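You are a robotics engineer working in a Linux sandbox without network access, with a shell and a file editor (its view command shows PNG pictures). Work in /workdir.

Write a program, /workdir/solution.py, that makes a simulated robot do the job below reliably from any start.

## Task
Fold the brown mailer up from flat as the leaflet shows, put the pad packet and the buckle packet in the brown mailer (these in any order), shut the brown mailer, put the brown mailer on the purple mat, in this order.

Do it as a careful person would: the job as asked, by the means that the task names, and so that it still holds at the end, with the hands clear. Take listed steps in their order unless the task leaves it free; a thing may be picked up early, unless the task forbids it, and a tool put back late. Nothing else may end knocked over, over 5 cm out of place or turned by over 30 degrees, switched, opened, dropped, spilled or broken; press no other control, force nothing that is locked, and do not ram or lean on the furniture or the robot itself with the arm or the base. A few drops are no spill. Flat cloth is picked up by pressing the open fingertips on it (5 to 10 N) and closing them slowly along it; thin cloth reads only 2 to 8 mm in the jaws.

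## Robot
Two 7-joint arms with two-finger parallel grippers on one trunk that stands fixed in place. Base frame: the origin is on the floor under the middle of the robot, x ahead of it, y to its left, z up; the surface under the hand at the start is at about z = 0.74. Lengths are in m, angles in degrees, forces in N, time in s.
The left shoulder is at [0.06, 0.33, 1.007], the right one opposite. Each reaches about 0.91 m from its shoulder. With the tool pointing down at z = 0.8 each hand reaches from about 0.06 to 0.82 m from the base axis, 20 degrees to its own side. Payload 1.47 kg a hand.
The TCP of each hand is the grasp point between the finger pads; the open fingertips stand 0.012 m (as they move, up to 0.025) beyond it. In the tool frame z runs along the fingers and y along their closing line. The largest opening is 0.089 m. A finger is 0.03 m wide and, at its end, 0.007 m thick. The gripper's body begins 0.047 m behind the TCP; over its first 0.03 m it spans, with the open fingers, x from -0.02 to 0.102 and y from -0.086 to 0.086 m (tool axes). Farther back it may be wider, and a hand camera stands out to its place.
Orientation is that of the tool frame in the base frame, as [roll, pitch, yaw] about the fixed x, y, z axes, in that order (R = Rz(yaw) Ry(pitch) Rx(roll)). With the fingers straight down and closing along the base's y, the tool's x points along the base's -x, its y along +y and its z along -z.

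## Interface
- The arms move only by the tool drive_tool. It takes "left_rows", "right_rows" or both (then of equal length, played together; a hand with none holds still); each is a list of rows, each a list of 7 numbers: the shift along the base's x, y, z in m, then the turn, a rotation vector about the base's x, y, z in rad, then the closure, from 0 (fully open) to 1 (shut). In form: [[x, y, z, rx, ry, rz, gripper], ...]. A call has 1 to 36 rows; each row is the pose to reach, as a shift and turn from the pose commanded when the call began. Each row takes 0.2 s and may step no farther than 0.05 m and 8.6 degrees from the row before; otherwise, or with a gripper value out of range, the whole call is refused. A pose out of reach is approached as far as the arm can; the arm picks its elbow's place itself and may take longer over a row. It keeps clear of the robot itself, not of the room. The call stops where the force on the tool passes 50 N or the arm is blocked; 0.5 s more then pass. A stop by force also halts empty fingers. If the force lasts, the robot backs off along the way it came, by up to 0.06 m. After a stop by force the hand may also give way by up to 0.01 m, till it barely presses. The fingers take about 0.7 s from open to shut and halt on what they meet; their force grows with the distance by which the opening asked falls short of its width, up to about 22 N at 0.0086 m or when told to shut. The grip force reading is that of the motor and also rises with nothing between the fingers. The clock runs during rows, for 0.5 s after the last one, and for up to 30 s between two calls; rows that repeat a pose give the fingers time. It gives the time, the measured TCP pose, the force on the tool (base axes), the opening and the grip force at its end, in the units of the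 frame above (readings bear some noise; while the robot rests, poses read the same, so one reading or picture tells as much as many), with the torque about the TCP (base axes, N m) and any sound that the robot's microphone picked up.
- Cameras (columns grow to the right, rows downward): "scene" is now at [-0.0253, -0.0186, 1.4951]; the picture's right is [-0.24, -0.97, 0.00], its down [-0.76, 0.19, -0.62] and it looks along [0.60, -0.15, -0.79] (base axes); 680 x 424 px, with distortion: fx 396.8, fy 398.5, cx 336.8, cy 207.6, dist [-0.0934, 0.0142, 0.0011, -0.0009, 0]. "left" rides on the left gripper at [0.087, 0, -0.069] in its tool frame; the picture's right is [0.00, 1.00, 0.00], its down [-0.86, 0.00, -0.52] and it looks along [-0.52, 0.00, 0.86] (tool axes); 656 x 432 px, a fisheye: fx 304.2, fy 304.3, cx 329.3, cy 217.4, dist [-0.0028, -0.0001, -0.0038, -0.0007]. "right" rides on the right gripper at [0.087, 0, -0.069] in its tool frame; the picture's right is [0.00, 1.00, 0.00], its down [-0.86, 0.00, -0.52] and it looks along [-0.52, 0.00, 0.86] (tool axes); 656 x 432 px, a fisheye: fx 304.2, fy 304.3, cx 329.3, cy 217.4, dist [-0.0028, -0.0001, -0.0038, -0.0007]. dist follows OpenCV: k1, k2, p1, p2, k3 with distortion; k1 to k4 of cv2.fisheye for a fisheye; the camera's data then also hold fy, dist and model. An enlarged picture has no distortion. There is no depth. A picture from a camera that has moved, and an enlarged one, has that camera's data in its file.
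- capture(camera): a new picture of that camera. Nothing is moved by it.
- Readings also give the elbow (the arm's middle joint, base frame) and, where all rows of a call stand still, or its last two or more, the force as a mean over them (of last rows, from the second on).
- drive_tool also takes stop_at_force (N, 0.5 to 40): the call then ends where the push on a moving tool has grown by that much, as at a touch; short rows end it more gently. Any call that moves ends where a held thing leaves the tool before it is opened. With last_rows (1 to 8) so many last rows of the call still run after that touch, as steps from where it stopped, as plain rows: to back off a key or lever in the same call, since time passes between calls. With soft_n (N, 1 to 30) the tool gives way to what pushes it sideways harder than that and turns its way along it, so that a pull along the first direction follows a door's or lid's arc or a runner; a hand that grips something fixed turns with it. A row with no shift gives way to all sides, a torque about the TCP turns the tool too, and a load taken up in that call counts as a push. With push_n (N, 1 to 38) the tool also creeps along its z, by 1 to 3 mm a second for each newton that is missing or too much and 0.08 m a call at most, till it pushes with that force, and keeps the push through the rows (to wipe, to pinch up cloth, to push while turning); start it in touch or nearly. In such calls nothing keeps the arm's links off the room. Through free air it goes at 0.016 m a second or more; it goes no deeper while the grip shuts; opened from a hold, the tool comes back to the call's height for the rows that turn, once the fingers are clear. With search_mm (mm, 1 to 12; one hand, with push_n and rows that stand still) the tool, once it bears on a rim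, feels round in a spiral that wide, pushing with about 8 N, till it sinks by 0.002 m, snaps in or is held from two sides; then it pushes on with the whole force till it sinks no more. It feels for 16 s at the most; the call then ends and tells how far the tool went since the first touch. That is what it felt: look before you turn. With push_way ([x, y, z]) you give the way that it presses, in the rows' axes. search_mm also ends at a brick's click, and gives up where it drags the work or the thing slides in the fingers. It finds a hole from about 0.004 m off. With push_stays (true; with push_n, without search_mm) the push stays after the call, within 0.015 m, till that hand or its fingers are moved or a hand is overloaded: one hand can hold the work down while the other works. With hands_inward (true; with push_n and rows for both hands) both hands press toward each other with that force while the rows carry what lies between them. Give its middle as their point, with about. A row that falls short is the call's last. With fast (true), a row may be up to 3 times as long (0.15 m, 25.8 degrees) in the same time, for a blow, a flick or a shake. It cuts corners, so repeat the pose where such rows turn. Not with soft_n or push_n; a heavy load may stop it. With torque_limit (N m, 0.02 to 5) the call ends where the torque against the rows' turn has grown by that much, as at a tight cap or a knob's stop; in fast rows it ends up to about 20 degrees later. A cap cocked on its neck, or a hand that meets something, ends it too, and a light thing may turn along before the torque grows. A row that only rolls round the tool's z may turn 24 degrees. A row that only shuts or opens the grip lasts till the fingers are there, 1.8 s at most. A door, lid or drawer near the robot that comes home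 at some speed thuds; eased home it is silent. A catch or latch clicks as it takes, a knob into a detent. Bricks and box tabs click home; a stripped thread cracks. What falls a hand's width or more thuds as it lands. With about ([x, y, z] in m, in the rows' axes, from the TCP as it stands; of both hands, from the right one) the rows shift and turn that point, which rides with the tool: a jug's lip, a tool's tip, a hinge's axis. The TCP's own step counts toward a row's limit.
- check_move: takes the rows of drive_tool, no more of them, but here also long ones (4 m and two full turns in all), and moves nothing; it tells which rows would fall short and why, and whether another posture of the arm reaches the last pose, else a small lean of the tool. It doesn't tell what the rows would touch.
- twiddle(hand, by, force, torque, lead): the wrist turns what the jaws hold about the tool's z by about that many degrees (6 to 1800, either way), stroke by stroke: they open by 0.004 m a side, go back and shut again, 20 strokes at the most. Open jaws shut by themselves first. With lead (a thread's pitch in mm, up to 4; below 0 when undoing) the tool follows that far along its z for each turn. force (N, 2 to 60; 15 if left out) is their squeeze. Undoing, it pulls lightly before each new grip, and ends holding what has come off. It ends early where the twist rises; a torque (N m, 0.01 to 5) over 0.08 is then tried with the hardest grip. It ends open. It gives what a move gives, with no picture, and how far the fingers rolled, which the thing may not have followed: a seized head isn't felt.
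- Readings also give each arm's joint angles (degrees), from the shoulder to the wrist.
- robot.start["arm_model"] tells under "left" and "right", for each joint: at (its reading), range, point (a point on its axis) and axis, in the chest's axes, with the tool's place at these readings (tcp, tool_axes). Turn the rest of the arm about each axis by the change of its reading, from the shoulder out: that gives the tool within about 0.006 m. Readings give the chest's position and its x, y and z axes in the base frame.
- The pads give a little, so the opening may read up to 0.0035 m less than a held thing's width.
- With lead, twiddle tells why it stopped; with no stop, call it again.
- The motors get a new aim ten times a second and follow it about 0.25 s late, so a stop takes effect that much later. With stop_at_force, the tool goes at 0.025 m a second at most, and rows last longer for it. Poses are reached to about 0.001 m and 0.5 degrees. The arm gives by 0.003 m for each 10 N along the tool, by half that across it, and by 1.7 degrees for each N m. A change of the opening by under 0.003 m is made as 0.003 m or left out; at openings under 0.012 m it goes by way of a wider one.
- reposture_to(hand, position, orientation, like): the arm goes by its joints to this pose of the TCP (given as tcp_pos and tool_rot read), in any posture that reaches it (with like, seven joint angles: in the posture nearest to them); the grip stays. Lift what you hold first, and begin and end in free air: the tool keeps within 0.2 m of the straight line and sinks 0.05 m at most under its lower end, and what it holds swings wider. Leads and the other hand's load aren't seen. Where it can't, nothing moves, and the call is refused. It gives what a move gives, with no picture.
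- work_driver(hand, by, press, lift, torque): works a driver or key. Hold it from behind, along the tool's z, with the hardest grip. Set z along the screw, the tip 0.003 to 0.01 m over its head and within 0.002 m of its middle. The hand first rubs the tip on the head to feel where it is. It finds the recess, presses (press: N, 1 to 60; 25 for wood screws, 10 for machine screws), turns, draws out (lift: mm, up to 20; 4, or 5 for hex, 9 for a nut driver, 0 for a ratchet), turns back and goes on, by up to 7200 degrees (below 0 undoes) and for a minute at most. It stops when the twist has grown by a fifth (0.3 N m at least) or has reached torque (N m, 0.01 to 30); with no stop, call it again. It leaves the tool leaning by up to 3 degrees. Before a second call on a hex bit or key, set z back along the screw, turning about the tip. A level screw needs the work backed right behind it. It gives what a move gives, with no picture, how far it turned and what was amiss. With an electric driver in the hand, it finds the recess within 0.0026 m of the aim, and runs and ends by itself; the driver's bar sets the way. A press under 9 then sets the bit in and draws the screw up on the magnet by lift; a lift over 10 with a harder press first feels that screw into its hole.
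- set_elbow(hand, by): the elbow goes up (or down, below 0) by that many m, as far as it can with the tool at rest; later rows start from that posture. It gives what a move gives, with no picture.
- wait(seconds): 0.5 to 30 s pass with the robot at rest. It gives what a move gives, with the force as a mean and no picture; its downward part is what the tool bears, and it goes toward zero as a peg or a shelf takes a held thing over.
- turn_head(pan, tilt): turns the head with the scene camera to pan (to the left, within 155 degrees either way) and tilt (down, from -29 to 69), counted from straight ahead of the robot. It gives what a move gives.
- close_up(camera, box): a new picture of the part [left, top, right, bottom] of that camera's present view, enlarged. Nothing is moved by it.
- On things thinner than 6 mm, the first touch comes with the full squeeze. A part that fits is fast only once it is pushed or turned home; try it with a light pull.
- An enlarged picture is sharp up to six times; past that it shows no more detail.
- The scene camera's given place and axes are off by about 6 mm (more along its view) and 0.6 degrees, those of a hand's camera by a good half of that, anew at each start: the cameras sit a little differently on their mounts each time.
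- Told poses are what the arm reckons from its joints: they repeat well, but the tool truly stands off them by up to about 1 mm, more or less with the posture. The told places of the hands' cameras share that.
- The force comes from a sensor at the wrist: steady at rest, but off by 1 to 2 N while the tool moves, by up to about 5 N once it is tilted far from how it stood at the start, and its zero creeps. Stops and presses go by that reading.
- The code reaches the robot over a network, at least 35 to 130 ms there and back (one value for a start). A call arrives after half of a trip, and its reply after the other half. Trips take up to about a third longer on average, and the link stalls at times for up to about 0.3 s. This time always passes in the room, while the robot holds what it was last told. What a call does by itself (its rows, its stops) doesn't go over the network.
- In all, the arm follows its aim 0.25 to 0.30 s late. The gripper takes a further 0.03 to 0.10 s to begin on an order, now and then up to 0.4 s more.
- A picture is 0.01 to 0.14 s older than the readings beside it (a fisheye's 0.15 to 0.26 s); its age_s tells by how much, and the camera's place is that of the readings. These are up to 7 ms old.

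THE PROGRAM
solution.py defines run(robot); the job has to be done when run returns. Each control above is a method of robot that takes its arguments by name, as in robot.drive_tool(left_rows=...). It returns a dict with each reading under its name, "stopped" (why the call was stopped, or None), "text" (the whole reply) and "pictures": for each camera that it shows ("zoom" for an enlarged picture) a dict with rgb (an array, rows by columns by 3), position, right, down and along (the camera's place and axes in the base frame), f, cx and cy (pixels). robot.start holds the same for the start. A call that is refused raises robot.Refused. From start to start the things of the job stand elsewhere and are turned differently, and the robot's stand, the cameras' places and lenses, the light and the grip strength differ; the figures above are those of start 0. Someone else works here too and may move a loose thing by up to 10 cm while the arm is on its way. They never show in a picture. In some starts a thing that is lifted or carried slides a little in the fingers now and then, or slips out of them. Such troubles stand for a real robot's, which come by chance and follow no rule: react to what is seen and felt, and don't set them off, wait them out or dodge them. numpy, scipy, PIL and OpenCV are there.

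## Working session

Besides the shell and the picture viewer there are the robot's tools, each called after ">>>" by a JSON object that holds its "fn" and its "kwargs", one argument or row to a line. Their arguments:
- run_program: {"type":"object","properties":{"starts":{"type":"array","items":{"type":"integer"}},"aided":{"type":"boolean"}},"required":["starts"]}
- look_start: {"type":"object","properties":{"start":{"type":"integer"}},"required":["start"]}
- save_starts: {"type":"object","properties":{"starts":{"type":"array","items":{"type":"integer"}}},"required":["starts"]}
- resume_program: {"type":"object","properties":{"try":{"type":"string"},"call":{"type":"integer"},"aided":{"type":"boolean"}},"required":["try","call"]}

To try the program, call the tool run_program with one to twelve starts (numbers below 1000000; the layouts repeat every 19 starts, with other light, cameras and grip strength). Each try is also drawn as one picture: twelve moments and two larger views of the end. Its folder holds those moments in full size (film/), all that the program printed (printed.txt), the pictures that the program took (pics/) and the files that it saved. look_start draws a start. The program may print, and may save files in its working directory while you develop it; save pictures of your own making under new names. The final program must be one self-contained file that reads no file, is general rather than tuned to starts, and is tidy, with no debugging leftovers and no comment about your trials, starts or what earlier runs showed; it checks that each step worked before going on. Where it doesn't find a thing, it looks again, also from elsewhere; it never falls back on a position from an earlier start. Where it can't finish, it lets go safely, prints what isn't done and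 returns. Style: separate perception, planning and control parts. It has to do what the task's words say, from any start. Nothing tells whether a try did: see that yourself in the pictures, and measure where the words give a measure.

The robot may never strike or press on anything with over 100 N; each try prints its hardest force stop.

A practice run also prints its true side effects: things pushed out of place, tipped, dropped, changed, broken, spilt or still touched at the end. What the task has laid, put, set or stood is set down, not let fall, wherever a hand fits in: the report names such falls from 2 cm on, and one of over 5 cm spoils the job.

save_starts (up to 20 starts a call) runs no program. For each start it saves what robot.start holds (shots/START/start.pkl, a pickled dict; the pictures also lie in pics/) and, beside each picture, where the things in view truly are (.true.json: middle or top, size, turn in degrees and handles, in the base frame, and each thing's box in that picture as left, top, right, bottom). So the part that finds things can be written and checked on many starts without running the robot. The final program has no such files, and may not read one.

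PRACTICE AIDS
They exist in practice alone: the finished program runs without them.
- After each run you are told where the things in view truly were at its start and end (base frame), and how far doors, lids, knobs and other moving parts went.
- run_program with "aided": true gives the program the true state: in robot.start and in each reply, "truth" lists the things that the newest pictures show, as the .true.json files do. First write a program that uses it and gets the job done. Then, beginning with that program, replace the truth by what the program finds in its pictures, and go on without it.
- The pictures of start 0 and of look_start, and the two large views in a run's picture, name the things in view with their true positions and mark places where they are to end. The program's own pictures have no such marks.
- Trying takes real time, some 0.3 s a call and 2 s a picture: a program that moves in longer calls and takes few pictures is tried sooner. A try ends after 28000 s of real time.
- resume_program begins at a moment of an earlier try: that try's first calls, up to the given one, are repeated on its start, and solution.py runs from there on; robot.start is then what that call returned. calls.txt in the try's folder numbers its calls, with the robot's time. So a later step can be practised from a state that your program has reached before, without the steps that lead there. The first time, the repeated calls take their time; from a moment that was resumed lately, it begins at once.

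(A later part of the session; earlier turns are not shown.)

```bash
cd /workdir; ls; wc -l src/*.py dev/*.py
```

```text
__pycache__
dev
dump.py
geo.py
last.sh
log.sh
mk
ortho.py
pics
runs
shots
solution.py
src
start0
tile.py
   154 src/a_geometry.py
   456 src/b_perception.py
   455 src/c_planning.py
   189 src/d_control.py
   450 src/e_job.py
    55 dev/col.py
    23 dev/e1.py
    21 dev/e2.py
    26 dev/e3.py
    16 dev/e4.py
     8 dev/e5.py
    31 dev/kin.py
   200 dev/lib.py
    21 dev/model.py
    13 dev/over.py
    22 dev/per.py
     6 dev/r.py
   202 dev/st.py
    91 dev/wrap.py
  2439 total
```

```bash
cd /workdir; cat src/a_geometry.py src/b_perception.py
```

```text
"""Fold a roll-end mailer, pack two packets in it, shut it and put it on the purple mat.

The file has five parts: geometry, perception, planning, control and the job.
Lengths are in mm, angles in degrees, forces in N. The bench frame has x to the robot's right,
y ahead and z up from the table. The mailer's frame has its origin under the middle of its
floor and y toward its lid. A side is -1 for left and +1 for right.
"""
import re
from collections import namedtuple

import cv2
import numpy as np
from scipy import ndimage
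from scipy.optimize import least_squares
from scipy.spatial.transform import Rotation

# ================================================================================================
# Geometry
# ================================================================================================

X, Y, Z = np.eye(3)
LEFT, RIGHT = -1, 1
HAND = {LEFT: "left", RIGHT: "right"}
BENCH_AXES = np.array([[0.0, 1, 0], [-1, 0, 0], [0, 0, 1]])
BENCH_ORIGIN = np.array([0, 0, 0.74])


def cosd(angle):
    return np.cos(np.radians(angle))


def sind(angle):
    return np.sin(np.radians(angle))


def wrap(angle, period=360):
    return (angle + period / 2) % period - period / 2


def azimuth(vector):
    return np.degrees(np.arctan2(vector[1], vector[0]))


def heading(angle):
    return np.array([cosd(angle), sind(angle), 0])


def unit(vector):
    return vector / np.linalg.norm(vector, axis=-1, keepdims=True)


def turn(axis, angle):
    """Rotation matrix about a unit axis."""
    return cv2.Rodrigues(np.radians(angle) * np.asarray(axis, float))[0]


def turn_between(start, end):
    """Rotation vector, in radians, from one orientation to another."""
    return Rotation.from_matrix(end @ start.T).as_rotvec()


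def to_bench(point):
    return BENCH_AXES.T @ (np.asarray(point) - BENCH_ORIGIN) * 1000


def to_base(point):
    return BENCH_ORIGIN + BENCH_AXES @ point / 1000


class Place(namedtuple("Place", "x y yaw")):
    """Where a thing stands on the bench, and the frame that goes with it."""

    @property
    def origin(self):
        return np.array([self.x, self.y, 0])

    @property
    def axes(self):
        return turn(Z, self.yaw)

    def outward(self, points):
        """Own coordinates to bench coordinates."""
        return np.asarray(points) @ self.axes.T + self.origin

    def inward(self, points):
        """Bench coordinates to own coordinates."""
        return (np.asarray(points) - self.origin) @ self.axes

    def near(self, other, distance, angle):
        return (np.linalg.norm(self.origin - other.origin) < distance
                and abs(wrap(self.yaw - other.yaw)) < angle)


BENCH = Place(0, 0, 0)

HALF_CARD = 1.5
Panel = namedtuple("Panel", "parent hinge outward outline")


def die_cut():
    """The panels of the flat blank. Each hangs on its parent by a crease through `hinge`."""
    def both_halves(half):
        return half + [(-x, y) for x, y in reversed(half)]

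    panels = {
        "floor": Panel(None, None, None, both_halves([(88.2, -51.5), (88.2, 51.5)])),
        "front": Panel("floor", (0, -51.5), -Y, both_halves(
            [(4, -98.5), (9, -102), (11, -108.5), (85, -108.5), (85, -51.5)])),
        "back": Panel("floor", (0, 51.5), Y, both_halves([(85, 51.5), (85, 108.3)])),
        "lid": Panel("back", (0, 108.3), Y, both_halves([(77, 108.3), (77, 208.1)])),
        "tuck": Panel("lid", (0, 208.1), Y, both_halves(
            [(72.5, 208.1), (72.5, 240), (70, 250), (62.5, 257.5), (52.5, 260)])),
    }
    right_half = {
        "front ear": ("front", [(84.9, -55), (132, -55), (132, -92), (108, -106.3),
                                (84.9, -106.5)]),
        "back ear": ("back", [(84.9, 55), (132, 55), (132, 92), (108, 106.3), (84.9, 106.5)]),
        "wall": ("floor", [(88.2, -53), (145.3, -53), (145.3, 53), (88.2, 53)]),
        "crest": ("{} wall", [(145.3, -49.5), (152, -49.5), (152, 49.5), (145.3, 49.5)]),
        "liner": ("{} crest", [(152, -49.3), (207.5, -46), (207.5, 46), (152, 49.3)]),
        "wing": ("lid", [(77, 111.5), (87, 113), (96, 118), (106, 127), (116, 140), (125, 154),
                         (125, 186), (77, 203)]),
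    }
    for side, word in HAND.items():
        for name, (parent, outline) in right_half.items():
            outline = [(side * x, y) for x, y in outline]
            panels[f"{word} {name}"] = Panel(parent.format(word), outline[0], side * X, outline)
    return panels


PANELS = die_cut()
BLANK_CENTRE, BLANK_RADIUS = np.array([0, 42.5, 0]), 226
MAT_SIZE, MAT_HEIGHT = (220, 170), 2
PACKET_SIZE = {"pad": (75, 48, 17), "buckle": (60, 40, 16)}


class Mailer(namedtuple("Mailer", "place folds")):
    """The mailer's place and the angles of its creases, by panel name."""

    def folded(self, folds):
        return Mailer(self.place, {**self.folds, **folds})

    def transforms(self):
        """For each panel, the rotation and shift that take the flat blank to the bench."""
        frames = {"floor": (self.place.axes, self.place.origin)}
        for name, panel in PANELS.items():
            if panel.parent:
                fold = turn((panel.outward[1], -panel.outward[0], 0), self.folds.get(name, 0))
                hinge = np.array([*panel.hinge, HALF_CARD])
                axes, shift = frames[panel.parent]
                frames[name] = axes @ fold, axes @ (hinge - fold @ hinge) + shift
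        return tuple(np.array(part) for part in zip(*frames.values()))


# ================================================================================================
# Perception
# ================================================================================================

CARD_WARMTH = 0.77  # log(red / blue) of the card less that of the table
MOUNT_SPREAD = {"scene": (6, 6, 10, 0.6, 0.6, 0.6), "left": (4, 4, 5, 0.4, 0.4, 0.4),
                "right": (4, 4, 5, 0.4, 0.4, 0.4)}


def tints(rgb):
    """Warmth and greenness of an image: log ratios that light and shade leave alone."""
    red, green, blue = np.moveaxis(np.log(rgb.astype(np.float32) + 4), -1, 0)
    return red - blue, green - (red + blue) / 2


def sample(image, pixels, outside=0.0):
    return ndimage.map_coordinates(image, [pixels[..., 1], pixels[..., 0]], order=1, cval=outside)


def disc(radius):
    return cv2.getStructuringElement(cv2.MORPH_ELLIPSE, (2 * radius + 1,) * 2)


def blobs(mask):
    """Connected parts of a mask, largest first."""
    labels, count = ndimage.label(mask)
    areas = np.bincount(labels.ravel(), minlength=count + 1)[1:]
    return [labels == index + 1 for index in np.argsort(-areas)[:20]]


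class View:
    """A picture with its camera. `mount` corrects the camera's told place and axes."""

    def __init__(self, picture, camera, mount):
        self.picture, self.camera, self.rgb = picture, camera, picture["rgb"]
        self.told_eye = to_bench(picture["position"])
        self.told_axes = np.array([picture[k] for k in ("right", "down", "along")]) @ BENCH_AXES
        self.warmth = tints(cv2.GaussianBlur(self.rgb.astype(np.float32), (0, 0), 0.7))[0]
        self.remount(mount)

    def remount(self, mount):
        self.eye = self.told_eye + mount[:3] @ self.told_axes
        self.axes = turn(mount[3:], 1) @ self.told_axes

    def project(self, points):
        lens = self.picture
        x, y, z = np.moveaxis((points - self.eye) @ self.axes.T, -1, 0)
        if lens.get("model") == "fisheye":
            radius = np.hypot(x, y) + 1e-9
            angle = np.minimum(np.arctan2(radius, z), 1.5)
            scale = angle * np.polyval([*lens["dist"][::-1], 1], angle ** 2) / radius
            u, v = x * scale, y * scale
        else:
            u, v = x / np.maximum(z, 1), y / np.maximum(z, 1)
            if lens.get("dist") is not None:
                k1, k2, p1, p2, k3 = lens["dist"]
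                r2 = u * u + v * v
                scale = np.polyval([k3, k2, k1, 1], r2)
                u, v = (u * scale + 2 * p1 * u * v + p2 * (r2 + 2 * u * u),
                        v * scale + 2 * p2 * u * v + p1 * (r2 + 2 * v * v))
        return np.stack([lens["f"] * u + lens["cx"],
                         lens.get("fy", lens["f"]) * v + lens["cy"]], -1)

    def onto_table(self, points):
        """Where the lines of sight through the points meet the table."""
        rays = points - self.eye
        return self.eye - rays * self.eye[2] / rays[..., 2:]

    def colours_at(self, points):
        pixels = self.project(points).astype(np.float32)
        return cv2.remap(self.rgb.astype(np.float32), pixels, None, cv2.INTER_LINEAR)


class CardModel:
    """Points along the panels' edges, and the means to draw and to see through the card."""

    def __init__(self, spacing=5):
        self.outlines = [np.array(panel.outline, float) for panel in PANELS.values()]
        self.labels = np.full((600, 600), -1, np.int16)
        for index, outline in enumerate(self.outlines):
            cv2.fillPoly(self.labels, [np.int32(np.round(outline + 300))], index)
        rows = []
        for index, outline in enumerate(self.outlines):
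            sense = np.sign(cv2.contourArea(np.float32(outline), oriented=True))
            for start, end in zip(outline, np.roll(outline, -1, axis=0)):
                count = max(1, round(np.linalg.norm(end - start) / spacing))
                along = unit(end - start)
                for share in (np.arange(count) + 0.5) / count:
                    rows.append([index, *(start + share * (end - start)), HALF_CARD, *along, 0,
                                 sense * along[1], -sense * along[0], 0])
        rows = np.array(rows)
        self.panel = rows[:, 0].astype(int)
        self.point, self.along, self.outward = rows[:, 1:4], rows[:, 4:7], rows[:, 7:]
        names = list(PANELS)
        parent = np.array([names.index(p.parent) if p.parent else -2 for p in PANELS.values()])
        beside = self.label_at(self.point + 2 * self.outward)
        self.is_cut = (beside < 0) | ((parent[self.panel] != beside)
                                      & (parent[beside] != self.panel))

    def label_at(self, points):
        cells = np.clip(np.round(points[..., :2] + 300), 0, 599).astype(int)
        return self.labels[cells[..., 1], cells[..., 0]]

    def edges(self, mailer):
        """Edge points on the bench with their tangents, outward ways and panel normals."""
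        axes, shift = (part[self.panel] for part in mailer.transforms())
        point, along, outward = (np.einsum("nij,nj->ni", axes, vectors)
                                 for vectors in (self.point, self.along, self.outward))
        return point + shift, along, outward, axes[:, :, 2]

    def silhouette(self, mailer, project, shape):
        mask = np.zeros(shape, np.uint8)
        for outline, axes, shift in zip(self.outlines, *mailer.transforms()):
            flat = np.c_[outline, np.zeros(len(outline))]
            faces = project(np.array([flat, flat + 2 * HALF_CARD * Z]) @ axes.T + shift)
            faces = np.int32(np.round(faces * 16))
            following = np.roll(faces, -1, axis=1)
            rims = np.stack([faces[0], following[0], following[1], faces[1]], 1)
            for polygon in (*faces, *rims):
                cv2.fillPoly(mask, [polygon], 1, shift=4)
        return mask

    def hidden(self, mailer, points, eye):
        """Which points have some panel between themselves and the eye."""
        covered = np.zeros(len(points), bool)
        for index, (axes, shift) in enumerate(zip(*mailer.transforms())):
            start, ray = (points - shift) @ axes, unit(eye - points) @ axes
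            reach = (HALF_CARD - start[:, 2]) / (ray[:, 2] + 1e-9)
            covered |= (reach > 1) & (self.label_at(start + reach[:, None] * ray) == index)
        return covered


CARD = CardModel()


class Plan:
    """The bench seen from above, sorted by colour into table, card, mat and other things."""

    CELL, LOW, HIGH = 2, np.array([-760, 120]), np.array([760, 1100])

    def __init__(self, view):
        self.view = view
        x, y = np.meshgrid(*(np.arange(a, b, self.CELL) for a, b in zip(self.LOW, self.HIGH)))
        self.points = np.stack([x, y, np.zeros_like(x)], -1).astype(float)
        rgb = cv2.GaussianBlur(view.colours_at(self.points), (0, 0), 1)
        self.light = rgb.mean(-1)
        lit = self.light > 20
        warmth, green = tints(rgb)
        middle = (abs(x) < 450) & (abs(y - 580) < 200) & lit
        bluest = middle & (warmth < np.percentile(warmth[middle], 40))
        self.table_warmth = np.median(warmth[bluest])
        self.warmth = warmth - self.table_warmth
        self.green = green - np.median(green[bluest])
        self.bare = lit & (abs(self.warmth + 0.05) < 0.25) & (abs(self.green) < 0.1)
        parts = blobs(ndimage.binary_opening(self.bare, disc(3)))
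        top = np.any([part for part in parts if (part & middle).sum() > 0.05 * middle.sum()], 0)
        self.corners = np.percentile(self.points[top][:, :2], (0.5, 99.5), axis=0)
        self.table = ((self.points[..., :2] > self.corners[0] + 6)
                      & (self.points[..., :2] < self.corners[1] - 6)).all(-1)
        self.card = self.table & (self.warmth > CARD_WARMTH - 0.2) & (abs(self.green) < 0.15)

    def centre_of(self, mask):
        return self.points[mask].mean(0)

    def mat(self):
        """The purple mat's place, or None."""
        purple = self.table & (self.green < -0.18) & (abs(self.warmth - 0.33) < 0.25)
        for blob in blobs(ndimage.binary_opening(ndimage.binary_closing(purple, disc(4))))[:2]:
            centre, size, yaw = cv2.minAreaRect(np.float32(self.points[blob][:, :2]))
            if size[0] < size[1]:
                size, yaw = size[::-1], yaw + 90
            if np.abs(np.subtract(size, MAT_SIZE)).max() < 20:
                return Place(*centre, wrap(yaw, 180))
        return None

    def free_depth(self, left, right):
        """How far ahead the table is clear of the leaflet's stand, between two values of x."""
        standing = ndimage.binary_opening(self.table & self.pale() & (self.light > 90), disc(1))
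        band = (self.points[..., 0] > left) & (self.points[..., 0] < right)
        feet = [self.points[blob & band][:, 1].min() for blob in blobs(standing)
                if blob.sum() * self.CELL ** 2 > 8000 and (blob & band).any()]
        return min(feet, default=self.corners[1, 1])

    def pale(self):
        return (self.warmth > 0.15) & (self.warmth < CARD_WARMTH - 0.2) & (abs(self.green) < 0.1)

    def packets(self):
        """Rough centres of the packets in sight, by name. Glare can turn a packet's top white."""
        colours = {"pad": self.table & (self.warmth < -0.35) & (self.green < 0.2),
                   "buckle": self.table & (self.green > 0.15) & (self.warmth > -0.1)}
        ground = cv2.medianBlur(np.uint8(self.light), 91)
        white = self.table & self.pale() & (self.light > 1.3 * ground)
        stand = [b for b in blobs(self.table & self.pale()) if b.sum() * self.CELL ** 2 > 8000]
        marks = colours["pad"] | colours["buckle"] | (white & ~np.any(stand, 0))
        patches = [blob for blob in blobs(ndimage.binary_closing(marks, disc(5)))
                   if 900 < blob.sum() * self.CELL ** 2 < 9000]
        found = {}
        for name, colour in colours.items():
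            counts = [(patch & colour).sum() for patch in patches]
            if max(counts, default=0) > 12:
                found[name] = self.centre_of(patches.pop(np.argmax(counts)))
        for name, patch in zip([name for name in colours if name not in found], patches):
            found[name] = self.centre_of(patch)
        return found

    def mailer(self, guess, yaws):
        """The mailer, folded as guessed, wherever and however turned its outline fits best."""
        gain = np.float32(self.card) - self.bare
        reach, best = 150, (-np.inf, None)
        for yaw in yaws:
            trial = Mailer(guess.place._replace(yaw=yaw), guess.folds)
            mask = CARD.silhouette(
                trial, lambda p: (self.view.onto_table(p) - guess.place.origin)[..., :2]
                / self.CELL + reach, (2 * reach + 1,) * 2)
            template = 2 * np.float32(mask) - cv2.dilate(mask, disc(10))
            score = cv2.filter2D(gain, -1, template, borderType=cv2.BORDER_CONSTANT)
            if score.max() > best[0]:
                x, y, _ = self.points.reshape(-1, 3)[score.argmax()]
                best = score.max(), Mailer(Place(x, y, yaw), guess.folds)
        return best[1]


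def match_outline(view, mailer, reach):
    """Pair points of the expected silhouette with card-to-table edges within `reach` pixels.

    Gives the edge points' numbers, the face of the card that each is on, the edges' normals and
    pixels, and how many points were looked for.
    """
    fine = 3
    height, width = view.warmth.shape
    mask = CARD.silhouette(mailer, lambda p: view.project(p) * fine, (height * fine, width * fine))
    point, along, _, normal = CARD.edges(mailer)
    middle = view.project(point)
    tangent = unit(view.project(point + along) - middle + 1e-9)
    lift = view.project(point + HALF_CARD * normal) - middle
    number = np.tile(np.arange(len(point)), 2)
    tangent = np.r_[tangent, -tangent]
    across = tangent[:, ::-1] * (1, -1)
    face = np.sign((lift[number] * across).sum(1))
    pixel = middle[number] + face[:, None] * lift[number]
    probes = sample(mask, (pixel + np.reshape([-4, 1.2, 5], (3, 1, 1)) * across) * fine)
    keep = (probes[0] == 1) & (probes[1:] == 0).all(0)
    keep &= ((pixel > reach + 6) & (pixel < np.array([width, height]) - reach - 6)).all(1)
    number, face, pixel, across, tangent = (a[keep] for a in (number, face, pixel, across, tangent))

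    offsets = np.arange(-reach - 5, reach + 6)
    lines = pixel[:, None] + offsets[:, None] * across[:, None]
    profile = np.mean([sample(view.warmth, lines + k * tangent[:, None]) for k in (-2, 0, 2)], 0)
    fall = -ndimage.gaussian_filter1d(profile, 1, order=1)
    rows, peak = np.arange(len(pixel)), fall[:, 5:-5].argmax(1) + 5
    before, top, after = (fall[rows, peak + k] for k in (-1, 0, 1))
    shift = offsets[peak] + (after - before) / np.maximum(2 * (2 * top - before - after), 1e-6)
    step = np.mean([profile[rows, peak - k] - profile[rows, peak + k] for k in (3, 4, 5)], 0)
    found = (step > 0.75 * CARD_WARMTH) & (top >= np.maximum(before, after))
    pixel = pixel + shift[:, None] * across
    return (number[found], face[found], across[found], pixel[found]), len(found)


def outline_errors(view, edges, match):
    point, _, _, normal = edges
    number, face, across, pixel = match
    on_face = point[number] + HALF_CARD * face[:, None] * normal[number]
    return ((view.project(on_face) - pixel) * across).sum(1)


def fit_mailer(views, guess, slack, mounts=None, reaches=(12, 6, 3)):
    """Fit the mailer's place and folds to its silhouette in the views.

    `slack` tells how far each crease may stray from the guess. Camera `mounts`, if given, are
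    fitted too and updated. Gives the mailer and the share of its outline that was seen.
    """
    names, cameras = list(slack), list(mounts or ())
    prior = np.r_[guess.place, [guess.folds.get(n, 0) for n in names], np.zeros(6 * len(cameras))]
    spread = np.concatenate([(20, 20, 10), list(slack.values()), *map(MOUNT_SPREAD.get, cameras)])
    first_mount = 3 + len(names)
    values = np.concatenate([prior[:first_mount], *(mounts[camera] for camera in cameras)])

    def unpack(values):
        for camera, mount in zip(cameras, values[first_mount:].reshape(-1, 6)):
            mounts[camera] = mount.copy()
        for view in views if cameras else ():
            view.remount(mounts[view.camera])
        return Mailer(Place(*values[:3]), {**guess.folds, **dict(zip(names, values[3:]))})

    def errors(values):
        edges = CARD.edges(unpack(values))
        return np.concatenate([outline_errors(v, edges, m) for v, m in zip(views, matches)])

    def costs(values, tolerance):
        ratio = errors(values) / tolerance
        return np.r_[0.6 * tolerance * np.sign(ratio) * np.sqrt(np.log1p(ratio ** 2)),
                     (values - prior) / spread]

    for reach in reaches:
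        mailer = unpack(values)
        matches, sought = zip(*(match_outline(view, mailer, reach) for view in views))
        values = least_squares(costs, values, args=(reach / 3,), x_scale=spread, max_nfev=8).x
    seen = np.sum(np.abs(errors(values)) < 1.5) / max(sum(sought), 1)
    return unpack(values), seen


def fit_packet(view, name, near, reach=30):
    """Fit the rectangle of a packet's top near a point. Gives its place and how well it shows."""
    length, width, height = PACKET_SIZE[name]
    half = reach + length // 2 + 4
    u, v = np.meshgrid(*[np.arange(-half, half + 1.0)] * 2)
    patch = np.stack([u, v, np.full_like(u, height)], -1)

    def best_at(yaw):
        frame = Place(near[0], near[1], yaw)
        image = cv2.GaussianBlur(np.log(view.colours_at(frame.outward(patch)) + 10), (0, 0), 1)
        sides = []
        for axis, apart, run in ((0, width, length), (1, length, width)):
            slope = ndimage.uniform_filter1d(np.gradient(image, axis=axis), 5, axis=1 - axis)
            edge = np.tanh(np.linalg.norm(slope, axis=-1) / 0.12)
            line = ndimage.uniform_filter1d(edge, run - 2, axis=1 - axis)
            sides += [np.roll(line, apart // 2, axis), np.roll(line, apart // 2 - apart, axis)]
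        score = np.prod(sides, 0) ** 0.25 * (np.hypot(u, v) <= reach)
        x, y, _ = frame.outward(patch.reshape(-1, 3)[score.argmax()])
        return score.max(), Place(x, y, wrap(yaw, 180))

    rough = max(map(best_at, range(0, 180, 5)))[1]
    score, place = max(best_at(rough.yaw + change) for change in range(-3, 4))
    return place, score


class Evidence:
    """Weighs shapes of the mailer against a view, by its silhouette and its dark cut edges."""

    def __init__(self, view, table_warmth):
        self.view = view
        warmth = view.warmth - table_warmth
        self.card, self.bare = warmth > CARD_WARMTH - 0.15, warmth < 0.15
        light = cv2.GaussianBlur(np.log(view.rgb.astype(np.float32).mean(-1) + 4), (0, 0), 0.7)
        dark = cv2.morphologyEx(light, cv2.MORPH_BLACKHAT, disc(4))
        self.dashes = cv2.GaussianBlur(np.minimum(dark, 0.5), (0, 0), 1.5)

    def _silhouette(self, mailer):
        return CARD.silhouette(mailer, self.view.project, self.card.shape)

    def misfit(self, mailer):
        """The share of the silhouette that shows table, or that card spills over."""
        inside = self._silhouette(mailer)
        around = cv2.dilate(inside, disc(15)) > inside
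        return (self.bare[inside > 0].sum() + self.card[around].sum()) / max(inside.sum(), 1)

    def score(self, mailer):
        inside = self._silhouette(mailer) > 0
        point, along, outward, _ = CARD.edges(mailer)
        facing = CARD.is_cut & ((outward * unit(self.view.eye - point)).sum(1) > 0.3)
        facing[facing] = ~CARD.hidden(mailer, (point + 2 * outward)[facing], self.view.eye)
        dashes = np.mean([sample(self.dashes, self.view.project((point + k * along)[facing]))
                          for k in (-1.7, 0, 1.7)], 0)
        return ((int(self.card[inside].sum()) - int(self.bare[inside].sum())) / 400
                + (dashes - 0.08).sum())

    def likeliest(self, mailer, options):
        """The key of the folds, among some options, that explain the view best."""
        return max(options, key=lambda key: self.score(mailer.folded(options[key])))


class Eyes:
    """Takes the pictures and keeps track of the mailer and of the cameras' true mounts."""

    HEAD_POSES = ((0, 52), (20, 58), (-20, 58), (0, 44))

    def __init__(self, robot):
        self.robot = robot
        self.mounts = {camera: np.zeros(6) for camera in MOUNT_SPREAD}
        self.mailer = Mailer(Place(0, 500, 0), {})
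        self.plan = self.evidence = None

    def view(self, camera):
        picture = self.robot.capture(camera=camera)["pictures"][camera]
        return View(picture, camera, self.mounts[camera])

    def zoom(self, points, margin=45):
        """An enlarged scene view of the points."""
        scene = self.plan.view
        pixels = scene.project(np.concatenate([points + margin * way for way in (X, -X, Y, -Y)]))
        size = np.array(scene.rgb.shape[1::-1])
        half = size / 2 * min(1, (np.ptp(pixels, axis=0) / size).max())
        middle = np.clip((pixels.min(0) + pixels.max(0)) / 2, half, size - half)
        box = np.r_[middle - half, middle + half].round().astype(int).tolist()
        picture = self.robot.close_up(camera="scene", box=box)["pictures"]["zoom"]
        return View(picture, "scene", self.mounts["scene"])

    def survey(self):
        self.plan = Plan(self.view("scene"))
        return self.plan

    def search(self, finder):
        """Apply a finder to the bench's plan, turning the head until it gives something."""
        found = finder(self.survey())
        if found is None:
            for pan, tilt in self.HEAD_POSES[1:]:
                self.robot.turn_head(pan=pan, tilt=tilt)
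                found = finder(self.survey())
                if found is not None:
                    break
            self.face_bench()
            self.survey()
        return found

    def face_bench(self):
        pan, tilt = self.HEAD_POSES[0]
        self.robot.turn_head(pan=pan, tilt=tilt)

    def _slack(self):
        return {name: 1 if abs(angle) < 5 else 15 if "ear" in name else 4
                for name, angle in self.mailer.folds.items()}

    def find_mailer(self, plan):
        """Look for the mailer all over the bench. Gives its place, or None."""
        rough = plan.mailer(self.mailer, range(-180, 180, 6))
        rough = plan.mailer(rough, rough.place.yaw + np.arange(-8, 9, 2))
        fitted, _ = fit_mailer([plan.view], rough, self._slack(), reaches=(5, 3))
        if Evidence(plan.view, plan.table_warmth).misfit(fitted) > 0.3:
            return None
        self.mailer = Mailer(fitted.place, self.mailer.folds)
        return fitted.place

    def inspect(self):
        """Take a close look at where the mailer is thought to be."""
        corners = [(x, y, 0) for x in (-170, 170) for y in (-80, 150)]
        points = np.r_[CARD.edges(self.mailer)[0], self.mailer.place.outward(corners)]
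        self.evidence = Evidence(self.zoom(points), self.plan.table_warmth)

    def track(self):
        """Refine the mailer's place from the last close look. Tells whether it was there."""
        fitted, seen = fit_mailer([self.evidence.view], self.mailer, self._slack())
        if seen < 0.2 or self.evidence.misfit(fitted) > 0.05:
            return False
        self.mailer = Mailer(fitted.place, self.mailer.folds)
        return True

    def assume(self, folds):
        self.mailer = self.mailer.folded(folds)

    def read(self, options):
        """Choose among named sets of folds by the last close look, and take the choice over."""
        choice = self.evidence.likeliest(self.mailer, options)
        self.assume(options[choice])
        return choice

    def read_fold(self, name, low, high, step=3):
        return self.read({angle: {name: angle} for angle in range(low, high + 1, step)})

    def calibrate(self, hand_views):
        """Find how the cameras truly sit, from their views of the flat blank."""
        self.inspect()
        self.mailer, seen = fit_mailer([self.evidence.view, *hand_views], self.mailer, {},
                                       self.mounts, reaches=(30, 16, 8, 4, 3))
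        return seen > 0.4
```

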